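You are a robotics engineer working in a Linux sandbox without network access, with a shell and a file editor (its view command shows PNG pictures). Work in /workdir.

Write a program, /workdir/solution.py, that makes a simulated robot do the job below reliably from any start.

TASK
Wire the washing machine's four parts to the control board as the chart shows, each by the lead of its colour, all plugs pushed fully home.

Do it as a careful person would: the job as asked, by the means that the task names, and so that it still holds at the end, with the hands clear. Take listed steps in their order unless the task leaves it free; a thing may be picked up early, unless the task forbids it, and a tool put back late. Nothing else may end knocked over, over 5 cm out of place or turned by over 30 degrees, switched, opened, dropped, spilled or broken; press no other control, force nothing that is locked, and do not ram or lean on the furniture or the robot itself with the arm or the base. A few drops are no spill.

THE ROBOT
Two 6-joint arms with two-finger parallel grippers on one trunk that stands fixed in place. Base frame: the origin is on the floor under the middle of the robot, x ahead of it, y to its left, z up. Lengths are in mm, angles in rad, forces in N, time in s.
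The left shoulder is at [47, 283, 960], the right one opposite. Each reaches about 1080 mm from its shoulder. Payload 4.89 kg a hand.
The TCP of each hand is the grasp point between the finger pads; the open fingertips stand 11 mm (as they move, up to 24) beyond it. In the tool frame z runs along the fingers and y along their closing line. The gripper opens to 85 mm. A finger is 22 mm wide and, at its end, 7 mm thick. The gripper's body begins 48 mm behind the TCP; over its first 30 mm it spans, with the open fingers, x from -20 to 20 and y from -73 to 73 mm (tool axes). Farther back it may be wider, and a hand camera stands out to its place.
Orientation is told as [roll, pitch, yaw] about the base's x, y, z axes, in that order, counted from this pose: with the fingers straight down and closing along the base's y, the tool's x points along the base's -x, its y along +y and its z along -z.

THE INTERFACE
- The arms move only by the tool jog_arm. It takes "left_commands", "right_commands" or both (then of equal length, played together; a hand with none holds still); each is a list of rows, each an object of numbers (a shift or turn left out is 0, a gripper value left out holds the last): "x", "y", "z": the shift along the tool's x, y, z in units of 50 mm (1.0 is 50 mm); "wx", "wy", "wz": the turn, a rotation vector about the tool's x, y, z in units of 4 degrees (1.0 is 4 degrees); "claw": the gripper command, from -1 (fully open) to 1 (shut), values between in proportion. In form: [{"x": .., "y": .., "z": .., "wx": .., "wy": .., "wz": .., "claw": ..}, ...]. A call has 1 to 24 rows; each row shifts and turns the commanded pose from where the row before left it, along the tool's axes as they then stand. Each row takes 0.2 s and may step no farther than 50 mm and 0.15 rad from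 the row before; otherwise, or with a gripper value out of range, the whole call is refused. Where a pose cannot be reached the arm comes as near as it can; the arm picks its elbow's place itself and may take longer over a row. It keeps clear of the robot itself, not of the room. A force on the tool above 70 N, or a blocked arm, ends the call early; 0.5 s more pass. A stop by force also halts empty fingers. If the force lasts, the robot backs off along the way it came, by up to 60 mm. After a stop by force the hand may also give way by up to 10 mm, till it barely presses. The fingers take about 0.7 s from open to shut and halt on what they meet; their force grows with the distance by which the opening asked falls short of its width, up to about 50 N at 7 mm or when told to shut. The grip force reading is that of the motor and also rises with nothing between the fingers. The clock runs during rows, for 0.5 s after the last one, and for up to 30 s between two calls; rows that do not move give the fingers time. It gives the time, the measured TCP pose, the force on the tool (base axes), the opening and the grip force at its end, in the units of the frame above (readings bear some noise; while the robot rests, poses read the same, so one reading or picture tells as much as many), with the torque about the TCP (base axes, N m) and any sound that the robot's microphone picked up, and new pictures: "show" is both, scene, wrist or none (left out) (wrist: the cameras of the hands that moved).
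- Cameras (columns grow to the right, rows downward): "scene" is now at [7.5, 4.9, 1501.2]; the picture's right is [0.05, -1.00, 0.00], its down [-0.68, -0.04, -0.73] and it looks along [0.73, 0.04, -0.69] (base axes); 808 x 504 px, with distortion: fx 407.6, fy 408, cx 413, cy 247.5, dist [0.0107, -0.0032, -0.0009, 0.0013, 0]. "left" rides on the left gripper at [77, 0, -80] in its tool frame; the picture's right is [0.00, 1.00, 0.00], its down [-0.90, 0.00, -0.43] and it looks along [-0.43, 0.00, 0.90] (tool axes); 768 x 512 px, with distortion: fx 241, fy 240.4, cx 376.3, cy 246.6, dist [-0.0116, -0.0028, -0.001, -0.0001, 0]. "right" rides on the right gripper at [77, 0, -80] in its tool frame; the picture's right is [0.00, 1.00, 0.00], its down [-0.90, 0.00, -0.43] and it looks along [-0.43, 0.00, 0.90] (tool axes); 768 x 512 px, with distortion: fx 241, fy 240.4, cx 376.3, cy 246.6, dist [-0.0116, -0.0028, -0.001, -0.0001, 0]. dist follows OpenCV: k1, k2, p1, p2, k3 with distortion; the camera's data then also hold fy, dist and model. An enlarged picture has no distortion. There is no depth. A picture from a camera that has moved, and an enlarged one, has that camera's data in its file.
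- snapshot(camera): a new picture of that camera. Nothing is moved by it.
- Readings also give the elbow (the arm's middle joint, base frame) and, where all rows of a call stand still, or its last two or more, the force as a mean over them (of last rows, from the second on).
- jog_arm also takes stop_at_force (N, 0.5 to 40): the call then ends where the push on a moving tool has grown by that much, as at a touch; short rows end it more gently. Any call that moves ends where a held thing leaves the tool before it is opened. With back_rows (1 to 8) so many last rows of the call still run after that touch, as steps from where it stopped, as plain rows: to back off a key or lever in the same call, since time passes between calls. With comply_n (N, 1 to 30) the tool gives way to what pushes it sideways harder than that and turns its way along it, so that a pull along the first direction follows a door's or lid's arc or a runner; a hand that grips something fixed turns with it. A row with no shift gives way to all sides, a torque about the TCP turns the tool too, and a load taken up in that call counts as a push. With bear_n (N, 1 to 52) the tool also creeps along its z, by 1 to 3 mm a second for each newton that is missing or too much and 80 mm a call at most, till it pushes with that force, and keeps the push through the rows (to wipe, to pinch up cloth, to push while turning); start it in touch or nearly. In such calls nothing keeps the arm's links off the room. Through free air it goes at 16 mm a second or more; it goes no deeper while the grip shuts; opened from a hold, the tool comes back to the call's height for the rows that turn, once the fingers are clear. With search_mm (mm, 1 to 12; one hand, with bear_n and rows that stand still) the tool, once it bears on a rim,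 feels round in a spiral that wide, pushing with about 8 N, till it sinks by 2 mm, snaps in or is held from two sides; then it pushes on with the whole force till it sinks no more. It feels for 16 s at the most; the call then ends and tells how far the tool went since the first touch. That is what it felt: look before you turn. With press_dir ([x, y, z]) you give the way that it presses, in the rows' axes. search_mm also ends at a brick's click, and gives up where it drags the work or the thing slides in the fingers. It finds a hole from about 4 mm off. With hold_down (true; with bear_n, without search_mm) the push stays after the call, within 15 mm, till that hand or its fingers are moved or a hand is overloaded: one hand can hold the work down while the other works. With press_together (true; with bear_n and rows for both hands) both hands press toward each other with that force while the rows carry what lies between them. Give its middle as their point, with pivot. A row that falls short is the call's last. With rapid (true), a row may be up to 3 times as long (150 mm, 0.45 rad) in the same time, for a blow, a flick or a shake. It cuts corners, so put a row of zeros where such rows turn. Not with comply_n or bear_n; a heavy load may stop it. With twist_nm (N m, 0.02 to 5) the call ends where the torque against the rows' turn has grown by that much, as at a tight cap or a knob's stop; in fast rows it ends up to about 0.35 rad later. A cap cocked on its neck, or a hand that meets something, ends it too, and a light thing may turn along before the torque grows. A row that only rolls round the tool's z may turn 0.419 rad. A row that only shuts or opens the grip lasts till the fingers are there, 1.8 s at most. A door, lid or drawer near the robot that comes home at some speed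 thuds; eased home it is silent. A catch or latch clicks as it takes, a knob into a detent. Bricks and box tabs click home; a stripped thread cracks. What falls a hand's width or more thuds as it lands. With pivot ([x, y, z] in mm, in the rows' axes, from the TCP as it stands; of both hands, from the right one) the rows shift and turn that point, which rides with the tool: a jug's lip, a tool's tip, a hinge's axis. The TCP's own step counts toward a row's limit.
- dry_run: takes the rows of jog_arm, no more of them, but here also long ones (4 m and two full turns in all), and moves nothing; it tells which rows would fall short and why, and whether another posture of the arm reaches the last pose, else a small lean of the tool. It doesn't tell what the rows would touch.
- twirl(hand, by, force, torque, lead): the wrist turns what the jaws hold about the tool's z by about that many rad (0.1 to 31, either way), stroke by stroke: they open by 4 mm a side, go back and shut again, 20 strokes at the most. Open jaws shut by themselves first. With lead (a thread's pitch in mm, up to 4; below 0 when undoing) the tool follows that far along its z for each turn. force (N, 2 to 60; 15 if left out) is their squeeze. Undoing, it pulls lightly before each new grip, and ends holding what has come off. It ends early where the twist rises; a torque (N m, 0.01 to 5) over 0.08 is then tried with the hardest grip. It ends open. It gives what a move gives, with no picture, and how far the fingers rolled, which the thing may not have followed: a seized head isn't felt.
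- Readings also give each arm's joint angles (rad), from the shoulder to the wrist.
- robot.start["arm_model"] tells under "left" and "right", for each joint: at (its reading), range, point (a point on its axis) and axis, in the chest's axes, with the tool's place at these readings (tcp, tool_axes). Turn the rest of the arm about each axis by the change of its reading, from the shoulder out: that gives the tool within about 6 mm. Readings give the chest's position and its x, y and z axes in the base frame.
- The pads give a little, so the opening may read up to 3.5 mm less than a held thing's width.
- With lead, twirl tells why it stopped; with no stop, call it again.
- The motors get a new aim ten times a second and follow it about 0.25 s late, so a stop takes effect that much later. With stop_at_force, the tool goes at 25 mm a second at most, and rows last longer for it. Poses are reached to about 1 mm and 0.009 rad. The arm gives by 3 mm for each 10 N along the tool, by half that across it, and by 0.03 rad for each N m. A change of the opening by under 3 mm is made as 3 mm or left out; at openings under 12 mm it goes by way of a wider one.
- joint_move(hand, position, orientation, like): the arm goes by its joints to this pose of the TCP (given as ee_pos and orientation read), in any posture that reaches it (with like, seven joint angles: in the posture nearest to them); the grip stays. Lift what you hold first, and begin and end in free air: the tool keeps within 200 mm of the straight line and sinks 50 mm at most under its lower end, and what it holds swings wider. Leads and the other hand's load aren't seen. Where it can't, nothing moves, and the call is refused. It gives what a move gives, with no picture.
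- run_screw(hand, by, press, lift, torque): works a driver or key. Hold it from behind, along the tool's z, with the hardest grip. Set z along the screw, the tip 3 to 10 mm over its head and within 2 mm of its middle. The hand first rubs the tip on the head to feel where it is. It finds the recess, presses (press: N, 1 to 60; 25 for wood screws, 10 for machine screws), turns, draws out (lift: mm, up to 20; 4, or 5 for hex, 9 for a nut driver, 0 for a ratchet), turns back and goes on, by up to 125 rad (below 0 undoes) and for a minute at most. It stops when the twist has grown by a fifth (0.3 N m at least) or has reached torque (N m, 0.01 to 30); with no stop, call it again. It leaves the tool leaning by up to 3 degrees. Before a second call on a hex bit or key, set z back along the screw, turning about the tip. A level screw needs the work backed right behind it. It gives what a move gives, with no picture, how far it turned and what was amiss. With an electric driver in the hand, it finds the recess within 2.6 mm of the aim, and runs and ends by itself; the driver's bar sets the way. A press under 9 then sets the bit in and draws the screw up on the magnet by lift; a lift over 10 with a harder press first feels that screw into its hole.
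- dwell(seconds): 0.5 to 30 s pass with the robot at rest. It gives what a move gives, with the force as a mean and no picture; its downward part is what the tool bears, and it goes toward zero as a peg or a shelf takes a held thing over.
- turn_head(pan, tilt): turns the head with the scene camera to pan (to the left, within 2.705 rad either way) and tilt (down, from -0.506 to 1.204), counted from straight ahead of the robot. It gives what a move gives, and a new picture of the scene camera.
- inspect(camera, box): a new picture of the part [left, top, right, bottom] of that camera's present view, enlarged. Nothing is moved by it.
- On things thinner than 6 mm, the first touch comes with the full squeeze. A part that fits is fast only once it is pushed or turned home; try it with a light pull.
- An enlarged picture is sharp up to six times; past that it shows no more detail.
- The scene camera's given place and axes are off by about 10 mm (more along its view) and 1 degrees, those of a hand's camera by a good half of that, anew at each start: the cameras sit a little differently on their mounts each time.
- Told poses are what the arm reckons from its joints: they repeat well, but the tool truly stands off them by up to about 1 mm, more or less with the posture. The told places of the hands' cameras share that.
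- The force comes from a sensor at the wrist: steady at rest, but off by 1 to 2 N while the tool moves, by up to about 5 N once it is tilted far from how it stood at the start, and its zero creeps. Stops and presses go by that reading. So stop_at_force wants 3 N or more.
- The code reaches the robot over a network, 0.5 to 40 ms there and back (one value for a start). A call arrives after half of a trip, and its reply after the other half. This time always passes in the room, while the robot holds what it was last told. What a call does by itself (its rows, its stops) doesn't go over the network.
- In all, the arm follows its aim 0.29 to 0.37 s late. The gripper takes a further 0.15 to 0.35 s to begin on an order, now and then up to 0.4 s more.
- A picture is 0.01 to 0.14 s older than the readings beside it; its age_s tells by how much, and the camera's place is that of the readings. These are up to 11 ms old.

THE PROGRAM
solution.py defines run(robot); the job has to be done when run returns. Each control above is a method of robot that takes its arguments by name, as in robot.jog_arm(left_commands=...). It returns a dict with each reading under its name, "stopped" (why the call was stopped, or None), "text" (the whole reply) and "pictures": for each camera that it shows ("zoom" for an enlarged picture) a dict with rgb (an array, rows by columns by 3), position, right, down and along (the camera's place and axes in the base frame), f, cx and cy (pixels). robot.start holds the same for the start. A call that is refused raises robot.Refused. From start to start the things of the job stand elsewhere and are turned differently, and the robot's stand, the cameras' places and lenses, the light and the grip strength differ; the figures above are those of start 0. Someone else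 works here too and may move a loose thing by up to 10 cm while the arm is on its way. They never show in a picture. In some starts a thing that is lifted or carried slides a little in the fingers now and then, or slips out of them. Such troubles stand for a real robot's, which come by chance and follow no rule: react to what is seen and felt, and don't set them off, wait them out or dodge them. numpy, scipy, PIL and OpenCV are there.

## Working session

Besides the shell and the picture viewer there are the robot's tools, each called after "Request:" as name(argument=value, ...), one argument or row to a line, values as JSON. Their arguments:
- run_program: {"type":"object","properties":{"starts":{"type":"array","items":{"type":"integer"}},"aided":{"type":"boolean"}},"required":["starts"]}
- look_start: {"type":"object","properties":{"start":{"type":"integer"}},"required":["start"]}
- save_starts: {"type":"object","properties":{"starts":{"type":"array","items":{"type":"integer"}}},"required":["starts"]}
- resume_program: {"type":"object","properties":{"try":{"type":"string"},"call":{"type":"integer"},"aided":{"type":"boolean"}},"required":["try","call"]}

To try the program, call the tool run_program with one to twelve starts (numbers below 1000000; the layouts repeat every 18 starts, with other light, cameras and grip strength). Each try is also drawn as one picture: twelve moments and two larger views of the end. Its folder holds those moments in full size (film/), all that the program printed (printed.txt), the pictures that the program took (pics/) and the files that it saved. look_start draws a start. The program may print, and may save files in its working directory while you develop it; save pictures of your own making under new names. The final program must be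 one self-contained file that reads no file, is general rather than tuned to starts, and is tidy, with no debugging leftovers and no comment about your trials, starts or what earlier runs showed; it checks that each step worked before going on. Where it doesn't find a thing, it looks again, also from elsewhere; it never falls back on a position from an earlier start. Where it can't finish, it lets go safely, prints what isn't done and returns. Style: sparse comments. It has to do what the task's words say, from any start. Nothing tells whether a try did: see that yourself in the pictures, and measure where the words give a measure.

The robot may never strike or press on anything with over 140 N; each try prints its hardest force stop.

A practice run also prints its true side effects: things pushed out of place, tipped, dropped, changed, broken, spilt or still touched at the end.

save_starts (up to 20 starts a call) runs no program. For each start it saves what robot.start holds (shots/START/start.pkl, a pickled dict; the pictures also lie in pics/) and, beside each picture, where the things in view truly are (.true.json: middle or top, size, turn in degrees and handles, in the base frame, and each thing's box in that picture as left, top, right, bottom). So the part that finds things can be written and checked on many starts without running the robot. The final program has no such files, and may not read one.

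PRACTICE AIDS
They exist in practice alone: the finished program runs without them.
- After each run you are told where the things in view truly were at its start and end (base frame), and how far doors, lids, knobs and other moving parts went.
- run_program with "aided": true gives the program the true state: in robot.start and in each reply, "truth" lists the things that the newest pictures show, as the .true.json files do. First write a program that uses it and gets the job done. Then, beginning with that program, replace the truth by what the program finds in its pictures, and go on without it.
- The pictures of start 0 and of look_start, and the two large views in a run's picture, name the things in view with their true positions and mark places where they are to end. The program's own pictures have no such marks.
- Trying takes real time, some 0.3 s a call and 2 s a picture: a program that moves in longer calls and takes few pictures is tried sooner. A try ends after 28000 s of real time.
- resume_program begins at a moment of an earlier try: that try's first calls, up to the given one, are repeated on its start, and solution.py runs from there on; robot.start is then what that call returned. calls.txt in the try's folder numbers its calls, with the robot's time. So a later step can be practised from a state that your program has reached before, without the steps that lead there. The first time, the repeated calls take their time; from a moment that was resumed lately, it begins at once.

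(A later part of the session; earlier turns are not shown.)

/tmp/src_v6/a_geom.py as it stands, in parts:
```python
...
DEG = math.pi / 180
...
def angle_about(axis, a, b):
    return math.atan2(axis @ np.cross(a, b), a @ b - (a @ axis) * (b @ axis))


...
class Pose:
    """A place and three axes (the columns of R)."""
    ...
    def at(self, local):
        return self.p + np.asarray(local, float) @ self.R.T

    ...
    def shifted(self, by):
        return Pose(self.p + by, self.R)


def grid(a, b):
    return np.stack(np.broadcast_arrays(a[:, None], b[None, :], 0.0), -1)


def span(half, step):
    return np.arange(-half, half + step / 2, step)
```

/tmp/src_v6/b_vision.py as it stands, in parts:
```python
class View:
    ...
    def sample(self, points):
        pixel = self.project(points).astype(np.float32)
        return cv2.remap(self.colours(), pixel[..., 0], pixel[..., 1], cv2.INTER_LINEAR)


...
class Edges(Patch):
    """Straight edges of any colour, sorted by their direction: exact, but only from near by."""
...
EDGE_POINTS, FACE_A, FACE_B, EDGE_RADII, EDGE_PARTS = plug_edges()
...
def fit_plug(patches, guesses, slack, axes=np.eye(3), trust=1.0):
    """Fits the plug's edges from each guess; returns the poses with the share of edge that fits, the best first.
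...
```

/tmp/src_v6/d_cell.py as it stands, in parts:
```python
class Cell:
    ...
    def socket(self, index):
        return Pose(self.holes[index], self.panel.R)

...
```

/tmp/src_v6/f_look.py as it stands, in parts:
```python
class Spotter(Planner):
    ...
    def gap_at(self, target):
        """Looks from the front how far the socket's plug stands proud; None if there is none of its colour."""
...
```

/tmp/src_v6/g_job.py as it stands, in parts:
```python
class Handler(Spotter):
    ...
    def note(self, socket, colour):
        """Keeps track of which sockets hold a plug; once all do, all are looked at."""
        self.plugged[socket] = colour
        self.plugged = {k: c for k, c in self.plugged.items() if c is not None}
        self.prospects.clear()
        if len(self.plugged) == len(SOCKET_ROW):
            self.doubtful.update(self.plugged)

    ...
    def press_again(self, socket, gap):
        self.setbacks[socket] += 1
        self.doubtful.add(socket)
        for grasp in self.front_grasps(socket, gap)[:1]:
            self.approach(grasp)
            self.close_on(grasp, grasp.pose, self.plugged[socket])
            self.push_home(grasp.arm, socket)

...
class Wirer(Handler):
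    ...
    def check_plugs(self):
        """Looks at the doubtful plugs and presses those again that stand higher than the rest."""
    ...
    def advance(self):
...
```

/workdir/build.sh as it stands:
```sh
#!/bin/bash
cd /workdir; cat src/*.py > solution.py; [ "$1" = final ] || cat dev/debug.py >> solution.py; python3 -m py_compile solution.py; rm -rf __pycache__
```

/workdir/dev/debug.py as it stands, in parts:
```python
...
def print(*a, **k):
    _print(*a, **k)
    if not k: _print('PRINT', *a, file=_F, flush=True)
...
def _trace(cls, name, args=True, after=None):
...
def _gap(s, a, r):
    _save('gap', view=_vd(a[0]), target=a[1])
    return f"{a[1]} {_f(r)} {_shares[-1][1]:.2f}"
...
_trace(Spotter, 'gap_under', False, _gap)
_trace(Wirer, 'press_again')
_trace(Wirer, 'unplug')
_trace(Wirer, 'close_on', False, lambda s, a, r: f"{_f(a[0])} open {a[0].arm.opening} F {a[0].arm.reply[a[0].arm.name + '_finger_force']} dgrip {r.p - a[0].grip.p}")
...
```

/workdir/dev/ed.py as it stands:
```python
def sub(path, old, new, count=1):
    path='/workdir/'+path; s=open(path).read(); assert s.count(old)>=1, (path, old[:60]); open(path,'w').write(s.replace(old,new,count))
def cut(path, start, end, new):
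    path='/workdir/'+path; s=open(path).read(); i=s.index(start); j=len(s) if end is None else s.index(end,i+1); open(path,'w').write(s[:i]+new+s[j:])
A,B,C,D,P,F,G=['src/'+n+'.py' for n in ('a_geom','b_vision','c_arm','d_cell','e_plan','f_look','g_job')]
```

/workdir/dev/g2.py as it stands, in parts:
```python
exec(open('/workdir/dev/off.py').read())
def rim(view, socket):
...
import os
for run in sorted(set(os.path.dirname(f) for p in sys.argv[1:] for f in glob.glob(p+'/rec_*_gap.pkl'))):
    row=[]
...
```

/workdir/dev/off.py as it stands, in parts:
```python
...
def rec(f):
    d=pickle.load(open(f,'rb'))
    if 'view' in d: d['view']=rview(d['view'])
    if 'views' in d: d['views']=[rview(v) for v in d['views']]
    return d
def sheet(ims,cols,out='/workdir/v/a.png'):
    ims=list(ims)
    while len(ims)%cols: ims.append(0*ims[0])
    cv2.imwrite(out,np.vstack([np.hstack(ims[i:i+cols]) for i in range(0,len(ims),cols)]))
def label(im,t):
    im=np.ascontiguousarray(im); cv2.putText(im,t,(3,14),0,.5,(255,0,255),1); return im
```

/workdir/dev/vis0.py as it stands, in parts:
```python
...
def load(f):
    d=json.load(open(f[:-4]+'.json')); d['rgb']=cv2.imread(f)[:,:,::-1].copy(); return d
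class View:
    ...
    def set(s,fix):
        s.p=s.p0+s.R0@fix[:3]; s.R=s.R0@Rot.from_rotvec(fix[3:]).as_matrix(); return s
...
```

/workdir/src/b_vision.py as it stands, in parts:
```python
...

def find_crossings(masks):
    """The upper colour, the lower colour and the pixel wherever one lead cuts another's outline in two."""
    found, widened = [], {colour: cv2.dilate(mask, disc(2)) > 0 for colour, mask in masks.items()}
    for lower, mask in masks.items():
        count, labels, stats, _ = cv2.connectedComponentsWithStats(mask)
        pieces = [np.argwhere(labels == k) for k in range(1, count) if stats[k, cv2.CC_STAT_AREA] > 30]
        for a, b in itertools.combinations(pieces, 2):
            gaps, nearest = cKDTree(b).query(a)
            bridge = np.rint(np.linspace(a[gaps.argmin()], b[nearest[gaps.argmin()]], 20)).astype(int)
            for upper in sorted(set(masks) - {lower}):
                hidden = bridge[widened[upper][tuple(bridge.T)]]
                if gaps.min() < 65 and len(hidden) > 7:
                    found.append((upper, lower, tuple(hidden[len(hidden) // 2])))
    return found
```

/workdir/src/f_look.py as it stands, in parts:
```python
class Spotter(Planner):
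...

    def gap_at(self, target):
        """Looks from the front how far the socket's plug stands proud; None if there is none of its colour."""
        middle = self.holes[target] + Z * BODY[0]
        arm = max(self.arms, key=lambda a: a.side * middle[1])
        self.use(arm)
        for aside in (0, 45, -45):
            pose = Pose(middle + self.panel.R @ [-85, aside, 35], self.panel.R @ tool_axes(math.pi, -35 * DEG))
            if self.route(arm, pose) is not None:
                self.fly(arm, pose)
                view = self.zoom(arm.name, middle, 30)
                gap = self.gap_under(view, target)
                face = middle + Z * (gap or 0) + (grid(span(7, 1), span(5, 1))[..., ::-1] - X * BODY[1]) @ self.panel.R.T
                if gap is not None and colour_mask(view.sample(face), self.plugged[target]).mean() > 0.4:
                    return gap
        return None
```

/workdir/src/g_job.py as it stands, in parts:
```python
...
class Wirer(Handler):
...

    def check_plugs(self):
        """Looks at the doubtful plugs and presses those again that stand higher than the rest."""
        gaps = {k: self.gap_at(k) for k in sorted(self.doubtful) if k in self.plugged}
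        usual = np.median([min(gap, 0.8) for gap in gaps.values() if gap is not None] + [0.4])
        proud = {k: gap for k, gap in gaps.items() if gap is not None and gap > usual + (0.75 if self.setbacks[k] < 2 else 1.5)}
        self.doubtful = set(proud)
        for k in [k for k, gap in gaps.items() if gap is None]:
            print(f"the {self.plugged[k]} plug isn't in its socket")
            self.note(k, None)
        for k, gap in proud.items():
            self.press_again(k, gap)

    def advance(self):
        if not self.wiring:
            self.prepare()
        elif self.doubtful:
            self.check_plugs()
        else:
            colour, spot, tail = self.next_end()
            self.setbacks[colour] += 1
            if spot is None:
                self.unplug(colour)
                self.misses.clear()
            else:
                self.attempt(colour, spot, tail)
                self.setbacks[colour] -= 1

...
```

```bash
cd /workdir && cat > dev/g3.py <<'E'
exec(open('/workdir/dev/off.py').read())
ims=[]
for f in sys.argv[1:]:
    d=rec(f); k=d['target']; socket=Pose(d['holes'][k],d['panel'][1]); v=d['view']
    pts=socket.at(np.stack(np.broadcast_arrays(-9.0, -span(17,0.11)[None], np.arange(11,-5,-0.11)[:,None]),-1))
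    ims.append(label(np.clip(v.sample(pts),0,255).astype(np.uint8)[...,::-1],f[9:16]+' '+f[-11:-8]+f' s{k}'))
sheet(ims,4)
E
python3 dev/g3.py runs/027_start43/rec*gap.pkl runs/030*/rec*gap.pkl runs/027_start38/rec*gap.pkl runs/020_start35/rec*gap.pkl runs/020_start22/rec_*gap.pkl | head
```

```text
(no output)
```

View /workdir/v/a.png

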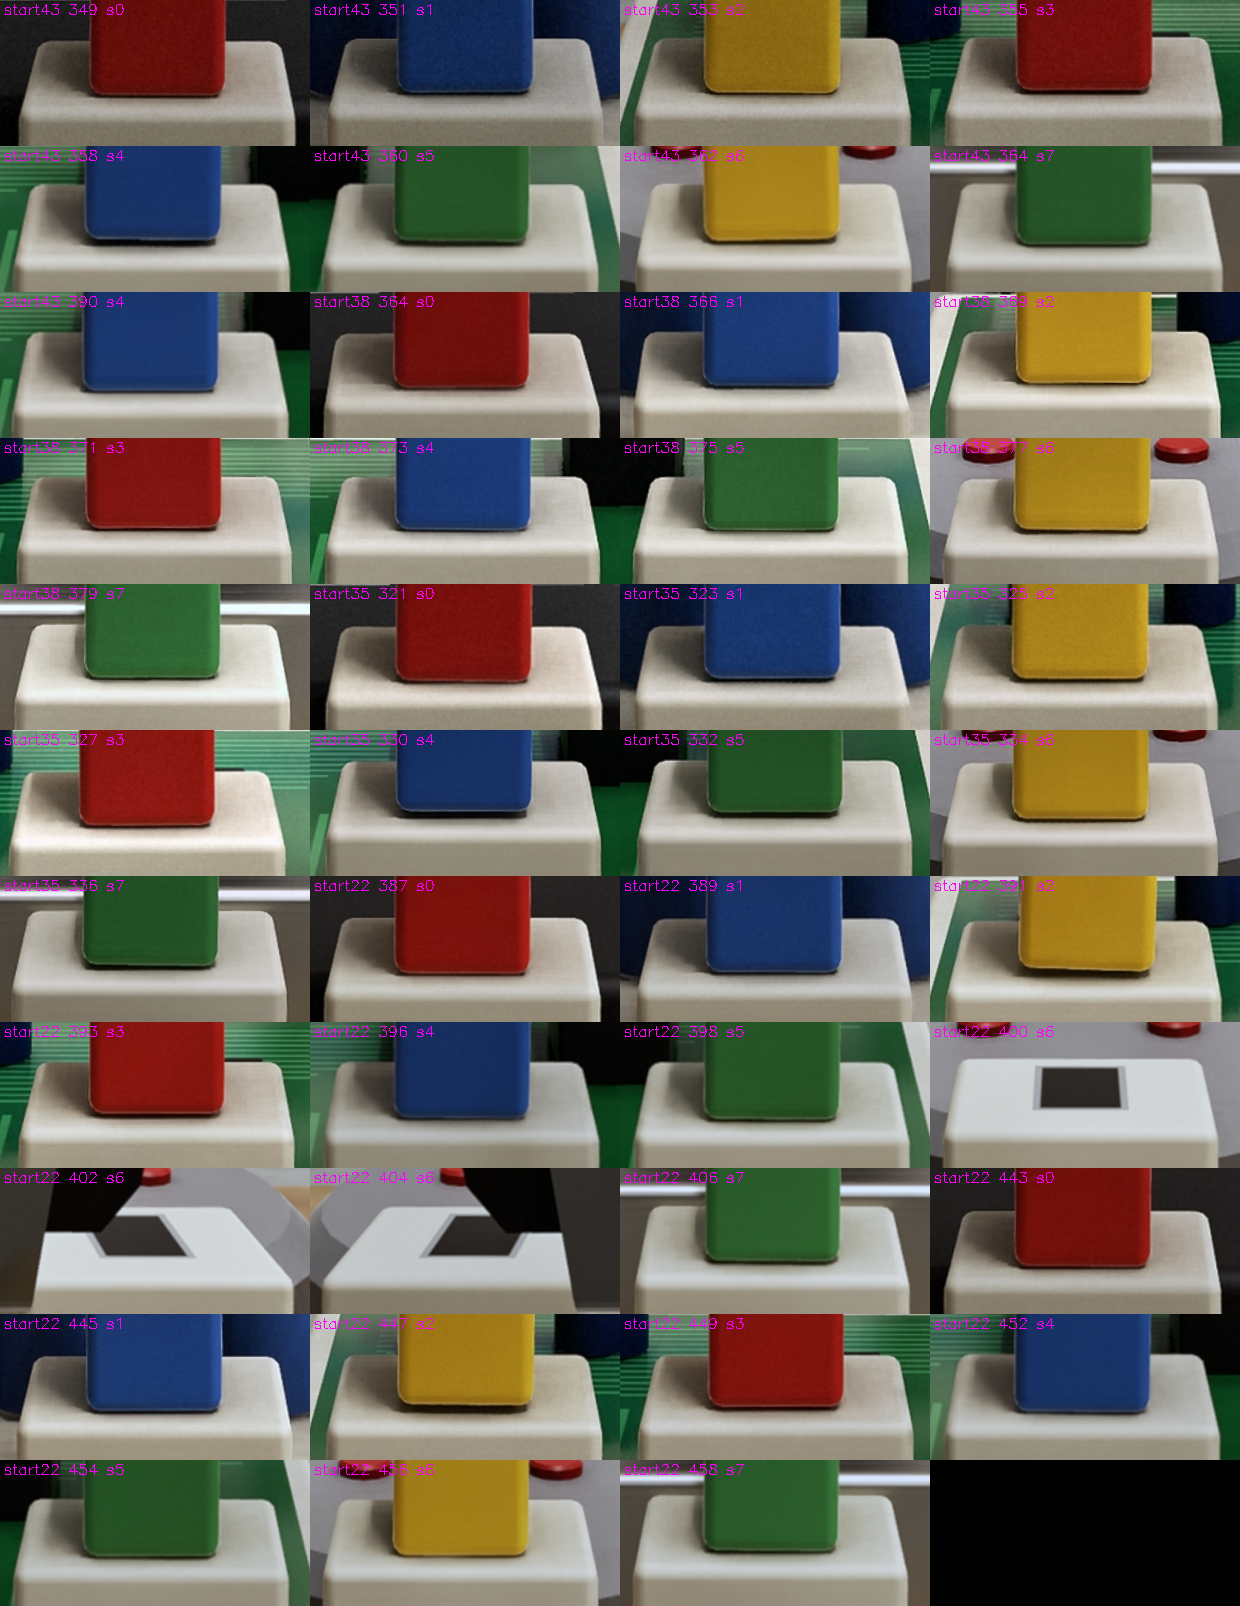

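```bash
cd /workdir && cat > dev/g4.py <<'E'
exec(open('/workdir/dev/off.py').read())
import os
def rim(view, socket):
    zs=span(2.5,0.1); cs=[]
    for side in (-1,1):
        pts=socket.at(np.stack(np.broadcast_arrays(10.5, side*np.arange(10,12.6,0.25)[None], zs[:,None]),-1))
        prof=np.log(view.sample(pts).mean(1)+15)
        cs.append(np.linalg.norm(np.gradient(cv2.GaussianBlur(prof[:,None,:],(0,0),1.2)[:,0],axis=0),axis=1))
    c=np.minimum(*cs)
    peaks=[i for i in range(1,len(c)-1) if c[i]>=max(c[i-1],c[i+1]) and c[i]>max(0.25*c.max(),0.012)]
    return zs[peaks[0]] if peaks else np.nan, c[peaks[0]] if peaks else 0
def foot(view,socket,gap):
    zs=gap+np.arange(-2.5,4,0.1); out=[]
    for side in (-1,1):
        pts=socket.at(np.stack(np.broadcast_arrays(-8, side*np.arange(2.5,5.1,0.25)[None], zs[:,None]),-1))
        prof=view.sample(pts).mean(1); ch=prof.max(1)-prof.min(1); br=prof.max(1)
        i=np.nonzero(ch>0.45*np.median(ch[-15:]))[0][0]
        w=prof.min(1); top=np.median(w[:6]); j=np.nonzero(w<0.5*top)[0]; j=j[0] if len(j) else i
        out.append((zs[i],zs[j]))
    return np.array(out)
rows=[]
for run in sorted(set(os.path.dirname(f) for p in sys.argv[1:] for f in glob.glob(p+'/rec_*_gap.pkl'))):
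    for f in sorted(glob.glob(run+'/rec_*_gap.pkl')):
        d=rec(f); k=d['target']; socket=Pose(d['holes'][k],d['panel'][1]); v=d['view']
        wide=socket.R[:,0]; seat=Pose(socket.p+Z*12,np.column_stack([-Z,wide,np.cross(-Z,wide)]))
        E=Edges(v,seat.p); G=[seat.shifted(Z*g_) for g_ in range(12)]; T=1.0*(EDGE_PARTS!='nose')
        plug,share=fit_plug([E],G,[0.5,0.5,10,0.01,0.01,0.02],trust=T)[0]
        gap=plug.p[2]-seat.p[2]
        if share<0.55: continue
        G2=[seat.shifted(Z*g_+socket.R[:,1]*s) for g_ in gap+span(1,0.5) for s in (-1,0,1)]
        p2,s2=fit_plug([E],G2,[0.1,2,10,0.05,0.01,0.02],socket.R,trust=T)[0]
        r,c=rim(v,socket); ft=foot(v,socket,gap)
        rows.append((run[5:],d['call'],k,gap,p2.p[2]-seat.p[2],angle_about(socket.R[:,0],-Z,p2.R[:,0])/DEG,r,c,*ft.ravel(),share,s2))
pickle.dump(rows,open('/tmp/gaps.pkl','wb'))
E
python3 dev/g4.py 'runs/02*' 'runs/030*'; python3 - <<'E'
import pickle,numpy as np
rows=pickle.load(open('/tmp/gaps.pkl','rb')); A=np.array([r[3:] for r in rows]); 
gap,g2,lean,rim,c,f0,b0,f1,b1,s,s2=A.T
M={'gap':gap,'gap-rim':gap-rim,'g2-rim':g2-rim,'foot-rim':(f0+f1)/2-rim,'band':(f0+f1-b0-b1)/2}
for k,m in M.items(): print(k,np.round(np.nanpercentile(m,[0,2,10,50,90,95,98]),2))
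print('c',np.percentile(c,[0,2,10,50]))
for i in np.argsort(-M['foot-rim'])[:22]: print(rows[i][:3],' '.join(f'{k} {m[i]:.2f}' for k,m in M.items()),f'lean {lean[i]:.1f} feet {f0[i]-f1[i]:.1f} c {c[i]:.3f} s {s[i]:.2f} {s2[i]:.2f}')
print()
for i in np.argsort(M['foot-rim'])[:5]: print(rows[i][:3],' '.join(f'{k} {m[i]:.2f}' for k,m in M.items()),f'lean {lean[i]:.1f} feet {f0[i]-f1[i]:.1f} c {c[i]:.3f}')
print([rows[i][:3] for i in np.nonzero(np.isnan(rim))[0]])
E
```

```text
gap [-0.49 -0.35 -0.2   0.21  0.72  0.95  1.04]
gap-rim [-2.4  -1.83 -0.29  0.04  0.39  0.59  1.02]
g2-rim [-2.37 -1.8  -0.32  0.05  0.34  0.45  0.91]
foot-rim [-2.3  -1.68 -0.12  0.11  0.42  0.52  0.62]
band [-1.8   0.2   0.3   0.45  0.65  0.7   1.  ]
c [0.01273976 0.01807554 0.04240969 0.22645465]
('025_start26', 557, 3) gap 0.16 gap-rim 2.36 g2-rim 2.06 foot-rim 2.56 band 1.35 lean 0.3 feet 0.0 c 0.020 s 0.66 0.67
('020_start19', 336, 2) gap 0.57 gap-rim 1.77 g2-rim 1.74 foot-rim 1.77 band 0.40 lean -0.0 feet 0.0 c 0.018 s 0.81 0.81
('020_start28', 357, 3) gap 0.10 gap-rim 1.70 g2-rim 1.21 foot-rim 1.60 band 0.40 lean -0.2 feet 0.0 c 0.016 s 0.77 0.76
('020_start22', 391, 2) gap 0.42 gap-rim 1.02 g2-rim 0.99 foot-rim 1.02 band 1.20 lean 1.3 feet -0.2 c 0.034 s 0.66 0.72
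('027_start38', 371, 3) gap 0.67 gap-rim 0.47 g2-rim 0.49 foot-rim 0.62 band 0.40 lean -0.4 feet 0.1 c 0.033 s 0.81 0.81
('020_start22', 447, 2) gap 1.47 gap-rim 1.37 g2-rim 0.91 foot-rim 0.62 band 1.00 lean 0.4 feet -0.1 c 0.106 s 0.72 0.73
('020_start35', 330, 4) gap 2.10 gap-rim 0.80 g2-rim 0.79 foot-rim 0.60 band 1.00 lean 0.2 feet 0.0 c 0.085 s 0.81 0.81
('020_start23', 327, 4) gap -0.13 gap-rim 0.47 g2-rim 0.50 foot-rim 0.57 band 0.50 lean 0.3 feet 0.0 c 0.052 s 0.78 0.78
('020_start29', 362, 3) gap 1.04 gap-rim 0.34 g2-rim 0.37 foot-rim 0.54 band 0.65 lean -0.1 feet 0.0 c 0.068 s 0.82 0.81
('027_start41', 332, 6) gap 0.43 gap-rim 0.43 g2-rim 0.45 foot-rim 0.53 band 0.50 lean 1.1 feet -0.2 c 0.016 s 0.78 0.81
('020_start32', 340, 4) gap 0.62 gap-rim 0.22 g2-rim 0.24 foot-rim 0.52 band 0.55 lean 0.1 feet 0.0 c 0.046 s 0.79 0.79
('020_start32', 335, 2) gap 0.47 gap-rim 0.47 g2-rim 0.47 foot-rim 0.52 band 0.50 lean -0.9 feet 0.1 c 0.039 s 0.74 0.78
('025_start26', 562, 5) gap 1.00 gap-rim 0.30 g2-rim 0.31 foot-rim 0.50 band 0.80 lean -0.1 feet 0.0 c 0.397 s 0.79 0.79
('020_start22', 449, 3) gap -0.00 gap-rim -0.00 g2-rim 0.33 foot-rim 0.50 band 0.55 lean -0.0 feet 0.0 c 0.109 s 0.81 0.83
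('027_start41', 326, 3) gap 0.96 gap-rim 0.66 g2-rim 0.36 foot-rim 0.46 band 0.60 lean -0.4 feet 0.0 c 0.091 s 0.78 0.82
('020_start34', 320, 4) gap -0.49 gap-rim 0.21 g2-rim 0.22 foot-rim 0.46 band 0.55 lean 0.4 feet -0.1 c 0.067 s 0.79 0.79
('020_start22', 393, 3) gap 0.39 gap-rim 0.19 g2-rim 0.25 foot-rim 0.44 band 0.65 lean -0.1 feet -0.1 c 0.131 s 0.84 0.83
('027_start45', 306, 4) gap -0.26 gap-rim 0.14 g2-rim 0.15 foot-rim 0.44 band 0.50 lean -0.2 feet 0.0 c 0.036 s 0.78 0.78
('027_start43', 362, 6) gap -0.22 gap-rim -0.12 g2-rim 0.35 foot-rim 0.43 band 0.55 lean -0.8 feet 0.1 c 0.062 s 0.69 0.78
('020_start28', 360, 4) gap 0.33 gap-rim 0.13 g2-rim 0.17 foot-rim 0.43 band 0.55 lean -0.2 feet 0.0 c 0.099 s 0.80 0.80
('020_start35', 334, 6) gap 0.82 gap-rim 0.32 g2-rim 0.34 foot-rim 0.42 band 0.45 lean 0.4 feet 0.0 c 0.013 s 0.81 0.83
('027_start47', 393, 4) gap 0.12 gap-rim 0.12 g2-rim 0.15 foot-rim 0.42 band 0.50 lean 0.1 feet 0.0 c 0.098 s 0.82 0.82

('027_start36', 388, 6) gap -0.20 gap-rim -2.40 g2-rim -2.37 foot-rim -2.30 band 0.35 lean 0.0 feet 0.0 c 0.623
('027_start47', 397, 6) gap -0.16 gap-rim -2.16 g2-rim -2.16 foot-rim -2.06 band 0.40 lean -0.8 feet 0.0 c 0.694
('027_start51', 418, 6) gap -0.31 gap-rim -2.01 g2-rim -1.98 foot-rim -1.96 band 0.25 lean 0.2 feet -0.1 c 0.544
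('020_start19', 344, 6) gap 0.31 gap-rim -1.99 g2-rim -1.98 foot-rim -1.84 band 0.45 lean -0.7 feet 0.1 c 0.538
('027_start38', 377, 6) gap 0.47 gap-rim -1.83 g2-rim -1.80 foot-rim -1.68 band 0.55 lean 0.4 feet -0.1 c 0.562
[]
```

```bash
cd /workdir && python3 - <<'E'
import pickle,numpy as np
rows=pickle.load(open('/tmp/gaps.pkl','rb')); A=np.array([r[3:] for r in rows]); 
gap,g2,lean,rim,c,f0,b0,f1,b1,s,s2=A.T
M={'gap':gap,'gap-rim':gap-rim,'g2-rim':g2-rim,'foot-rim':(f0+f1)/2-rim,'band':(f0+f1-b0-b1)/2}
print(len(rows))
for i in np.argsort(-M['band'])[:24]: print(rows[i][:3],' '.join(f'{k} {m[i]:.2f}' for k,m in M.items()),f'lean {lean[i]:.1f} bands {f0[i]-b0[i]:.1f} {f1[i]-b1[i]:.1f} s {s[i]:.2f} {s2[i]:.2f}')
for i in range(len(rows)):
    if rows[i][0].endswith('43') and rows[i][2]==4: print(rows[i][:3],' '.join(f'{k} {m[i]:.2f}' for k,m in M.items()),f'lean {lean[i]:.1f} bands {f0[i]-b0[i]:.1f} {f1[i]-b1[i]:.1f} s {s[i]:.2f} {s2[i]:.2f}')
print(np.round(np.sort(abs(lean))[-10:],1))
E
```

```text
201
('025_start26', 557, 3) gap 0.16 gap-rim 2.36 g2-rim 2.06 foot-rim 2.56 band 1.35 lean 0.3 bands 1.3 1.4 s 0.66 0.67
('020_start22', 391, 2) gap 0.42 gap-rim 1.02 g2-rim 0.99 foot-rim 1.02 band 1.20 lean 1.3 bands 1.1 1.3 s 0.66 0.72
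('027_start43', 358, 4) gap 0.75 gap-rim 0.55 g2-rim 0.55 foot-rim 0.40 band 1.05 lean 0.5 bands 1.0 1.1 s 0.80 0.81
('020_start35', 330, 4) gap 2.10 gap-rim 0.80 g2-rim 0.79 foot-rim 0.60 band 1.00 lean 0.2 bands 1.0 1.0 s 0.81 0.81
('020_start22', 447, 2) gap 1.47 gap-rim 1.37 g2-rim 0.91 foot-rim 0.62 band 1.00 lean 0.4 bands 1.0 1.0 s 0.72 0.73
('027_start36', 383, 4) gap 0.95 gap-rim 0.35 g2-rim 0.37 foot-rim 0.25 band 0.80 lean 1.8 bands 0.7 0.9 s 0.68 0.80
('027_start37', 359, 1) gap 0.41 gap-rim 0.11 g2-rim 0.11 foot-rim 0.41 band 0.80 lean -0.3 bands 0.8 0.8 s 0.81 0.81
('025_start26', 562, 5) gap 1.00 gap-rim 0.30 g2-rim 0.31 foot-rim 0.50 band 0.80 lean -0.1 bands 0.8 0.8 s 0.79 0.79
('020_start34', 322, 5) gap -0.49 gap-rim 0.21 g2-rim 0.23 foot-rim 0.41 band 0.70 lean -0.5 bands 0.7 0.7 s 0.78 0.78
('020_start35', 323, 1) gap 0.20 gap-rim 0.10 g2-rim 0.12 foot-rim 0.40 band 0.70 lean -0.4 bands 0.7 0.7 s 0.80 0.80
('020_start35', 332, 5) gap 1.51 gap-rim 0.21 g2-rim 0.23 foot-rim 0.31 band 0.70 lean -0.4 bands 0.7 0.7 s 0.80 0.80
('020_start19', 333, 1) gap 0.19 gap-rim 0.09 g2-rim 0.12 foot-rim 0.39 band 0.70 lean -0.2 bands 0.7 0.7 s 0.81 0.81
('025_start26', 553, 1) gap -0.08 gap-rim -0.08 g2-rim -0.06 foot-rim 0.22 band 0.70 lean -0.2 bands 0.7 0.7 s 0.76 0.76
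('020_start23', 320, 1) gap -0.09 gap-rim -0.09 g2-rim -0.06 foot-rim 0.31 band 0.70 lean -0.3 bands 0.7 0.7 s 0.80 0.79
('027_start41', 321, 1) gap 0.39 gap-rim -0.01 g2-rim 0.02 foot-rim 0.34 band 0.70 lean -0.9 bands 0.7 0.7 s 0.77 0.80
('020_start22', 393, 3) gap 0.39 gap-rim 0.19 g2-rim 0.25 foot-rim 0.44 band 0.65 lean -0.1 bands 0.6 0.7 s 0.84 0.83
('020_start34', 316, 2) gap -0.35 gap-rim 0.15 g2-rim 0.18 foot-rim 0.30 band 0.65 lean 0.4 bands 0.6 0.7 s 0.81 0.81
('020_start35', 336, 7) gap 0.74 gap-rim 0.04 g2-rim 0.04 foot-rim 0.19 band 0.65 lean 0.4 bands 0.6 0.7 s 0.83 0.84
('025_start26', 551, 0) gap -0.03 gap-rim -0.23 g2-rim 0.20 foot-rim 0.32 band 0.65 lean -0.1 bands 0.6 0.7 s 0.75 0.76
('027_start36', 381, 3) gap 0.67 gap-rim 0.07 g2-rim 0.07 foot-rim 0.22 band 0.65 lean -0.7 bands 0.7 0.6 s 0.80 0.84
('027_start42', 347, 1) gap 0.36 gap-rim -0.14 g2-rim -0.14 foot-rim 0.16 band 0.65 lean -0.4 bands 0.6 0.7 s 0.81 0.82
('027_start43', 360, 5) gap 0.05 gap-rim -0.05 g2-rim -0.03 foot-rim 0.10 band 0.65 lean 0.4 bands 0.6 0.7 s 0.80 0.82
('020_start29', 362, 3) gap 1.04 gap-rim 0.34 g2-rim 0.37 foot-rim 0.54 band 0.65 lean -0.1 bands 0.7 0.6 s 0.82 0.81
('020_start30', 294, 1) gap 0.21 gap-rim 0.01 g2-rim 0.09 foot-rim 0.16 band 0.65 lean -0.7 bands 0.7 0.6 s 0.71 0.73
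('027_start43', 358, 4) gap 0.75 gap-rim 0.55 g2-rim 0.55 foot-rim 0.40 band 1.05 lean 0.5 bands 1.0 1.1 s 0.80 0.81
('030_start43', 390, 4) gap -0.35 gap-rim -0.25 g2-rim -0.46 foot-rim 0.05 band 0.40 lean 0.3 bands 0.4 0.4 s 0.71 0.77
[0.9 0.9 1.  1.  1.1 1.1 1.3 1.4 1.8 2.2]
```

```bash
cd /workdir && grep -h "gap_under" runs/*/trace.txt /dev/null | awk '$NF>0.3 && $(NF-1)>1.15' | head -30; grep -l "gap_under" runs/*/trace.txt | wc -l; for f in runs/*/trace.txt; do awk -v f=$f '/gap_under/ && $NF>0.3 && $(NF-1)>1.15 {print f, $0}' $f; done; grep -n "gap_under\|press_again\|PRINT" runs/025_start26/trace.txt | tail -20
```

```text
[88 210s] gap_under  -> 3 5.71 0.66
[570 1249s] gap_under  -> 5 1.53 0.75
[447 1004s] gap_under  -> 2 1.47 0.72
[239 559s] gap_under  -> 2 8.68 0.37
[330 754s] gap_under  -> 4 2.10 0.81
[332 758s] gap_under  -> 5 1.51 0.80
31
runs/018_start4/trace.txt [88 210s] gap_under  -> 3 5.71 0.66
runs/018_start4/trace.txt [570 1249s] gap_under  -> 5 1.53 0.75
runs/020_start22/trace.txt [447 1004s] gap_under  -> 2 1.47 0.72
runs/020_start26/trace.txt [239 559s] gap_under  -> 2 8.68 0.37
runs/020_start35/trace.txt [330 754s] gap_under  -> 4 2.10 0.81
runs/020_start35/trace.txt [332 758s] gap_under  -> 5 1.51 0.80
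5:PRINT the yellow plug can't be reached
39:[551 1321s] gap_under  -> 0 -0.03 0.75
40:[553 1326s] gap_under  -> 1 -0.08 0.76
41:[555 1330s] gap_under  -> 2 0.23 0.79
42:[557 1334s] gap_under  -> 3 0.16 0.66
43:[560 1345s] gap_under  -> 4 0.08 0.71
44:[562 1349s] gap_under  -> 5 1.00 0.79
45:[564 1353s] gap_under  -> 6 0.62 0.80
46:[566 1357s] gap_under  -> 7 0.55 0.78
54:[583 1400s] press_again (5, 1.00) -> None
55:[585 1404s] gap_under  -> 5 0.48 0.76
```

```bash
cd /workdir && python3 dev/g3.py runs/025_start26/rec_557_gap.pkl runs/025_start26/rec_562_gap.pkl runs/025_start26/rec_585_gap.pkl runs/018_start4/rec_088_gap.pkl runs/018_start4/rec_570_gap.pkl runs/020_start26/rec_239_gap.pkl runs/027_start36/rec_383_gap.pkl runs/027_start37/rec_359_gap.pkl; python3 - <<'E'
import pickle,numpy as np
rows=pickle.load(open('/tmp/gaps.pkl','rb'))
for r in sorted(rows,key=lambda r:-abs(r[5]))[:4]: print(r[:3],np.round(r[3:],2))
E
python3 -c "
import cv2;im=cv2.imread('/workdir/v/a.png');cv2.imwrite('/workdir/v/a.png',cv2.resize(im,None,fx=1.3,fy=1.3,interpolation=cv2.INTER_CUBIC))"
```

```text
('020_start30', 292, 0) [ 0.32  0.23 -2.24  0.3   0.33  0.42 -0.18  0.32 -0.28  0.67  0.77]
('027_start36', 383, 4) [0.95 0.97 1.78 0.6  0.16 0.75 0.05 0.95 0.05 0.68 0.8 ]
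('020_start29', 369, 6) [0.7  0.7  1.42 0.6  0.12 0.6  0.2  0.8  0.2  0.74 0.79]
('020_start22', 391, 2) [ 0.42  0.39  1.26 -0.6   0.03  0.32 -0.78  0.52 -0.78  0.66  0.72]
```

View /workdir/v/a.png

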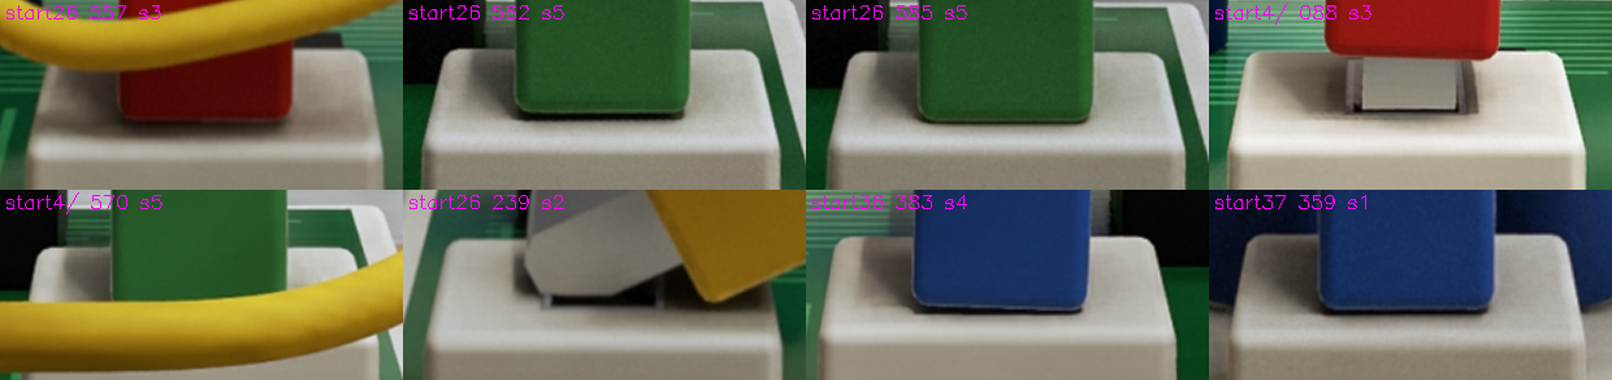

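```bash
cd /workdir && cat > dev/g5.py <<'E'
exec(open('/workdir/dev/off.py').read())
rows=pickle.load(open('/tmp/gaps.pkl','rb'))+[('018_start4',570,5,1.53),('018_start4',88,3,5.71)]
proud={('020_start22',391),('027_start43',358),('020_start35',330),('020_start22',447)}
P=[]
for r in rows:
    d=rec(f'/workdir/runs/{r[0]}/rec_{r[1]:03d}_gap.pkl'); socket=Pose(d['holes'][r[2]],d['panel'][1])
    pts=socket.at((grid(np.arange(-2.5,4,0.05)+r[3],span(5,0.25))[...,::-1]-X*8))
    P.append(d['view'].sample(pts).mean(1))
for t in (0.2,0.25,0.3,0.35,0.4,0.5):
  for cthr in (0.3,0.45,0.6):
    m=[]
    for p in P:
        white,ch=p.min(1),np.ptp(p,axis=1)
        m.append(0.05*((white<t*white.max())&(ch<cthr*np.median(ch[-30:]))).sum())
    m=np.array(m); isp=np.array([r[:2] in proud for r in rows]); o=np.argsort(-m*~isp)[:4]
    print(t,cthr,'proud',np.sort(m[isp]),'rest pct',np.percentile(m[~isp],[10,50,90]),[(rows[i][0][-7:],rows[i][1],round(m[i],2)) for i in o])
E
python3 dev/g5.py
```

```text
0.2 0.3 proud [0.7  0.75 0.8  0.8 ] rest pct [0.   0.1  0.35] [('start19', 333, np.float64(0.5)), ('start35', 332, np.float64(0.5)), ('start26', 562, np.float64(0.5)), ('start26', 557, np.float64(0.5))]
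0.2 0.45 proud [0.7  0.75 0.9  0.9 ] rest pct [0.1  0.25 0.41] [('start26', 557, np.float64(0.7)), ('start35', 332, np.float64(0.6)), ('start26', 562, np.float64(0.6)), ('start19', 333, np.float64(0.55))]
0.2 0.6 proud [0.7  0.85 0.9  0.9 ] rest pct [0.2  0.35 0.5 ] [('start26', 557, np.float64(0.85)), ('start26', 553, np.float64(0.75)), ('start35', 332, np.float64(0.7)), ('start44', 329, np.float64(0.7))]
0.25 0.3 proud [0.75 0.85 0.85 0.85] rest pct [0.   0.15 0.35] [('start26', 557, np.float64(0.75)), ('start26', 562, np.float64(0.55)), ('start19', 333, np.float64(0.5)), ('start35', 332, np.float64(0.5))]
0.25 0.45 proud [0.75 0.85 0.95 0.95] rest pct [0.15 0.3  0.5 ] [('start26', 557, np.float64(0.95)), ('start26', 562, np.float64(0.65)), ('start36', 383, np.float64(0.65)), ('start19', 333, np.float64(0.6))]
0.25 0.6 proud [0.85 0.95 1.   1.05] rest pct [0.25 0.4  0.6 ] [('start26', 557, np.float64(1.1)), ('start19', 333, np.float64(0.8)), ('start26', 553, np.float64(0.8)), ('start37', 359, np.float64(0.8))]
0.3 0.3 proud [0.8  0.85 0.85 0.9 ] rest pct [0.   0.15 0.4 ] [('start26', 557, np.float64(0.85)), ('start19', 333, np.float64(0.55)), ('start26', 562, np.float64(0.55)), ('start35', 332, np.float64(0.5))]
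0.3 0.45 proud [0.85 0.85 0.95 1.  ] rest pct [0.2  0.3  0.51] [('start26', 557, np.float64(1.05)), ('start19', 333, np.float64(0.65)), ('start26', 562, np.float64(0.65)), ('start36', 383, np.float64(0.65))]
0.3 0.6 proud [1.  1.  1.  1.1] rest pct [0.3  0.45 0.65] [('start26', 557, np.float64(1.2)), ('start19', 333, np.float64(0.85)), ('start26', 553, np.float64(0.85)), ('start37', 359, np.float64(0.8))]
0.35 0.3 proud [0.85 0.9  0.9  0.95] rest pct [0.   0.2  0.45] [('start26', 557, np.float64(0.9)), ('start26', 562, np.float64(0.6)), ('start19', 333, np.float64(0.55)), ('start37', 359, np.float64(0.55))]
0.35 0.45 proud [0.95 0.95 1.   1.05] rest pct [0.2  0.35 0.55] [('start26', 557, np.float64(1.15)), ('start26', 562, np.float64(0.7)), ('start36', 383, np.float64(0.7)), ('start19', 333, np.float64(0.65))]
0.35 0.6 proud [1.05 1.15 1.15 1.15] rest pct [0.35 0.5  0.7 ] [('start26', 557, np.float64(1.3)), ('start26', 553, np.float64(0.9)), ('_start0', 398, np.float64(0.9)), ('start19', 333, np.float64(0.85))]
0.4 0.3 proud [0.85 0.9  0.9  1.  ] rest pct [0.   0.25 0.45] [('start26', 557, np.float64(0.9)), ('start19', 333, np.float64(0.6)), ('start26', 562, np.float64(0.6)), ('start37', 359, np.float64(0.6))]
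0.4 0.45 proud [0.95 1.   1.   1.1 ] rest pct [0.25 0.4  0.56] [('start26', 557, np.float64(1.25)), ('start19', 333, np.float64(0.7)), ('start26', 562, np.float64(0.7)), ('start37', 359, np.float64(0.7))]
0.4 0.6 proud [1.1  1.15 1.2  1.2 ] rest pct [0.4  0.5  0.75] [('start26', 557, np.float64(1.4)), ('_start0', 398, np.float64(1.15)), ('start26', 553, np.float64(0.95)), ('start19', 333, np.float64(0.9))]
0.5 0.3 proud [0.95 0.95 0.95 1.15] rest pct [0.1  0.3  0.51] [('start26', 557, np.float64(0.9)), ('start37', 359, np.float64(0.7)), ('start19', 333, np.float64(0.65)), ('start26', 562, np.float64(0.65))]
0.5 0.45 proud [1.05 1.05 1.05 1.25] rest pct [0.3  0.45 0.65] [('start26', 557, np.float64(1.4)), ('_start0', 398, np.float64(0.85)), ('start37', 359, np.float64(0.8)), ('start19', 333, np.float64(0.75))]
0.5 0.6 proud [1.2  1.25 1.25 1.35] rest pct [0.45 0.6  0.8 ] [('start26', 557, np.float64(1.55)), ('_start0', 398, np.float64(1.5)), ('start26', 553, np.float64(1.05)), ('start37', 359, np.float64(1.0))]
```

```bash
cd /workdir && cp -r src /tmp/src_v6b && python3 - <<'E'
exec(open('dev/ed.py').read())
sub(B,'''def find_crossings(masks):''','''def slit_under(view, socket, gap):
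    """The height of the black slit at a plug's foot; one that is home shows only a hairline of shadow."""
    step = 0.05
    shades = view.sample(socket.at(grid(gap + np.arange(-2.5, 4, step), span(5, 0.25))[..., ::-1] - X * 8)).mean(1)
    white, colour = shades.min(1), np.ptp(shades, axis=1)
    return step * ((white < 0.2 * white.max()) & (colour < 0.3 * np.median(colour[-30:]))).sum()


def find_crossings(masks):''')
sub(F,'''    def gap_at(self, target):
        """Looks from the front how far the socket's plug stands proud; None if there is none of its colour."""''',
'''    def look_at_seat(self, target):
        """How far the socket's plug stands proud and the slit under it, seen from the front; None if it isn't there."""''')
sub(F,'''                    return gap
        return None''','''                    return gap, slit_under(view, self.socket(target), gap)
        return None''')
cut(G,'    def check_plugs(self):','    def advance(self):','''    def check_plugs(self):
        """Looks at the doubtful plugs and presses those again that stand higher than the rest or show a slit."""
        looks = {k: self.look_at_seat(k) for k in sorted(self.doubtful) if k in self.plugged}
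        seen = {k: look for k, look in looks.items() if look is not None}
        usual = np.median([min(gap, 0.8) for gap, _ in seen.values()] + [0.4])
        proud = {k: gap for k, (gap, slit) in seen.items()
                 if gap > usual + 1.5 or (self.setbacks[k] < 2 and (gap > usual + 0.75 or slit > 0.62))}
        self.doubtful = set(proud)
        for k in sorted(set(looks) - set(seen)):
            print(f"the {self.plugged[k]} plug isn't in its socket")
            self.note(k, None)
        for k, gap in proud.items():
            self.press_again(k, gap)

''')
sub('dev/debug.py',"_trace(Wirer, 'press_again')","_trace(Wirer, 'press_again')\n_trace(Spotter, 'look_at_seat')")
E
./build.sh; cat dev/sum.py; grep -h "^PRINT" runs/0{17,18,19,20,25,26,27}*/trace.txt | sed 's/(.*//' | sed -E 's/red|green|blue|yellow/X/g' | sort | uniq -c | sort -rn
```

```text
# one line per step of each run's trace
import sys,re,glob
for R in sys.argv[1:]:
    out=[];cur=''
    for l in open(R+'/trace.txt'):
        l=l.strip(); n=re.match(r'\[(\d+)',l); n=n and n.group(1)
        if 'ATTEMPT' in l: out.append(cur); cur=f"@{n} "+re.search(r'ATTEMPT \((\w)',l).group(1)
        elif ' locate ' in l: m=re.search(r'locate \((None|\(.*?\)), ([-\d.]+)',l); cur+=f" {m.group(1)}{m.group(2)}"
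        elif ' Move(' in l: cur+=' '+l[l.index('Move(')+5:-1]
        elif 'look_again' in l: m=re.search(r'\[([^\]]*)\] ([-\d.]+)',l[l.index('->'):]); v=[float(x) for x in m.group(1).split()]; cur+=f" la{m.group(2)}"+(f"{v[:2]}" if max(map(abs,v))>1.5 else '')
        elif 'pick  ->' in l or 'close_on  ->' in l: cur+=' o'+re.search(r'open (\S+)',l).group(1)
        elif 'measure_grip' in l:
            m=re.search(r'-> \[(.*?)\].*=> (None|\[(.*?)\] \S+) ([-\d.]+)',l)
            d=[round(float(b)-float(a),1) for a,b in zip(m.group(1).split(),m.group(3).split())] if m.group(3) else None
            a=[float(x) for x in re.findall(r'\] (-?[\d.]+)',l[l.index('->'):])]; cur+=(f' tip{a[1]-a[0]:.0f}' if m.group(3) and abs(a[1]-a[0])>4 else '')
            cur+=f" mg{m.group(4)}"+(str(d) if d is None or max(map(abs,d))>1.5 else '')
        elif 'enter  ->' in l:
            m=re.search(r'-> (\w+) tip \[(.*?)\]',l); v=[float(x) for x in m.group(2).split()]; cur+=f" e{v[2]:.0f}"+('' if m.group(1)=='True' and max(map(abs,v[:2]))<1.6 else f"{m.group(1)}{v[:2]}")
        elif re.match(r'\[\d+\] ',l):
            b=re.match(r'\[\d+\] (\d*) ?\[',l).group(1); h=re.search(r'heard: ([^/]*)',l); st=re.search(r'stopped[^:]*: (.{0,40})',l)
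            cur+=(f" b{b}" if b else '')+(f" <{h.group(1).strip()}>" if h else '')+(f" STOP@{n}"+('' if 'changed by' in st.group(1) else f"({st.group(1)})") if st else '')
        elif 'PRINT' in l: cur+=' !! '+l[6:]
        elif 'press_on_back' in l: cur+=' BACK'+l.split('corner')[1]
        elif ' unplug ' in l: cur+=' UNPLUG'
        elif ' press_again ' in l: cur+=' AGAIN'
        elif 'put_back' in l: cur+=' PUTBACK'
        elif 'gap_under' in l: m=l.split('-> ')[1].split(); cur+=f" g{m[0]}:{m[1]}/{m[2]}"
    print('==',R,l[:60]); print('\n'.join(o for o in out+[cur] if o))
     26 PRINT all four leads are wiX
     13 PRINT the X plug can't be reached
     13 PRINT the X plug can't be made out
     13 PRINT no loose plug is in sight
     10 PRINT the right hand can't get to [ 500. -520. 1000.]
      7 PRINT the plug has slipped out of the fingers
      7 PRINT the X plug isn't where it was
      5 PRINT no clean grip on the X plug 
      3 PRINT not wiX: X
      2 PRINT the X plug hasn't gone home
      1 PRINT {0: 'X', 1: 'X', 2: 'X', 3: 'X', 4: 'X', 5: 'X', 6: 'X', 7: 'X'}
      1 PRINT the X plug hasn't found its socket
```

```bash
cd /workdir && python3 - <<'E'
exec(open('dev/ed.py').read())
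sub('dev/sum.py',"""        elif 'gap_under' in l: m=l.split('-> ')[1].split(); cur+=f" g{m[0]}:{m[1]}/{m[2]}\"""","""        elif 'look_at_seat' in l: cur+=' g'+re.sub(r'[() ]','',l.split('look_at_seat')[1]).replace('->',':')""")
E
grep -c "isn't where it was" runs/0{17,18,19,20,25,26,27}*/trace.txt | grep -v ':0'; python3 - <<'E'
# how far did untouched plugs move between two looks over the table (someone else at work)?
import re,glob,numpy as np
for f in sorted(glob.glob('/workdir/runs/02[067]*/trace.txt')):
    prev=None;last=None
    for l in open(f):
        if 'ATTEMPT' in l: last=re.search(r'ATTEMPT \((\w)',l).group(1)
        if 'look_over_table' in l:
            cur={c:[tuple(map(int,p)) for p in re.findall(r'\((-?\d+),(-?\d+),',s)] for c,s in re.findall(r'(\w):((?:\([^)]*\))+)',l)}
            if prev:
                for c in cur:
                    if c!=last and c in prev and len(cur[c])==len(prev[c])==2:
                        d=[min(np.hypot(p[0]-q[0],p[1]-q[1]) for q in prev[c]) for p in cur[c]]
                        if min(d)>15: print(f[14:25],l[:12],c,np.round(d),prev[c],cur[c])
            prev=cur
E
```

```text
runs/018_start0/trace.txt:12
runs/020_start20/trace.txt:2
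020_start20 [132 312s] l b [101. 247.] [(-169, 428), (-191, 81)] [(-149, 173), (-191, -166)]
020_start20 [151 356s] l g [113. 104.] [(-159, -481), (-180, -133)] [(-155, -368), (-186, -29)]
020_start20 [170 398s] l g [115. 125.] [(-155, -368), (-186, -29)] [(-150, -253), (-190, 96)]
020_start20 [191 443s] l b [119. 232.] [(-159, 401), (-194, 59)] [(-150, 170), (-188, -173)]
020_start20 [218 505s] l g [82. 92.] [(-158, -482), (-181, -138)] [(-155, -400), (-145, -53)]
020_start22 [58 132s] lo b [121. 130.] [(-35, 445), (-161, 121)] [(-55, 326), (-137, -7)]
020_start22 [77 175s] lo b [68. 78.] [(-55, 326), (-137, -7)] [(-64, 259), (-139, -85)]
020_start26 [299 704s] l y [ 32. 119.] [(47, 60), (-143, -224)] [(-113, -214), (-69, 33)]
020_start26 [622 1425s]  r [29. 64.] [(56, 264), (75, 255)] [(28, 270), (86, 192)]
020_start26 [643 1472s]  r [28. 63.] [(56, 264), (75, 255)] [(29, 271), (86, 193)]
027_start40 [152 403s] l b [123. 126.] [(-35, 445), (-161, 121)] [(-67, 326), (-167, -5)]
```

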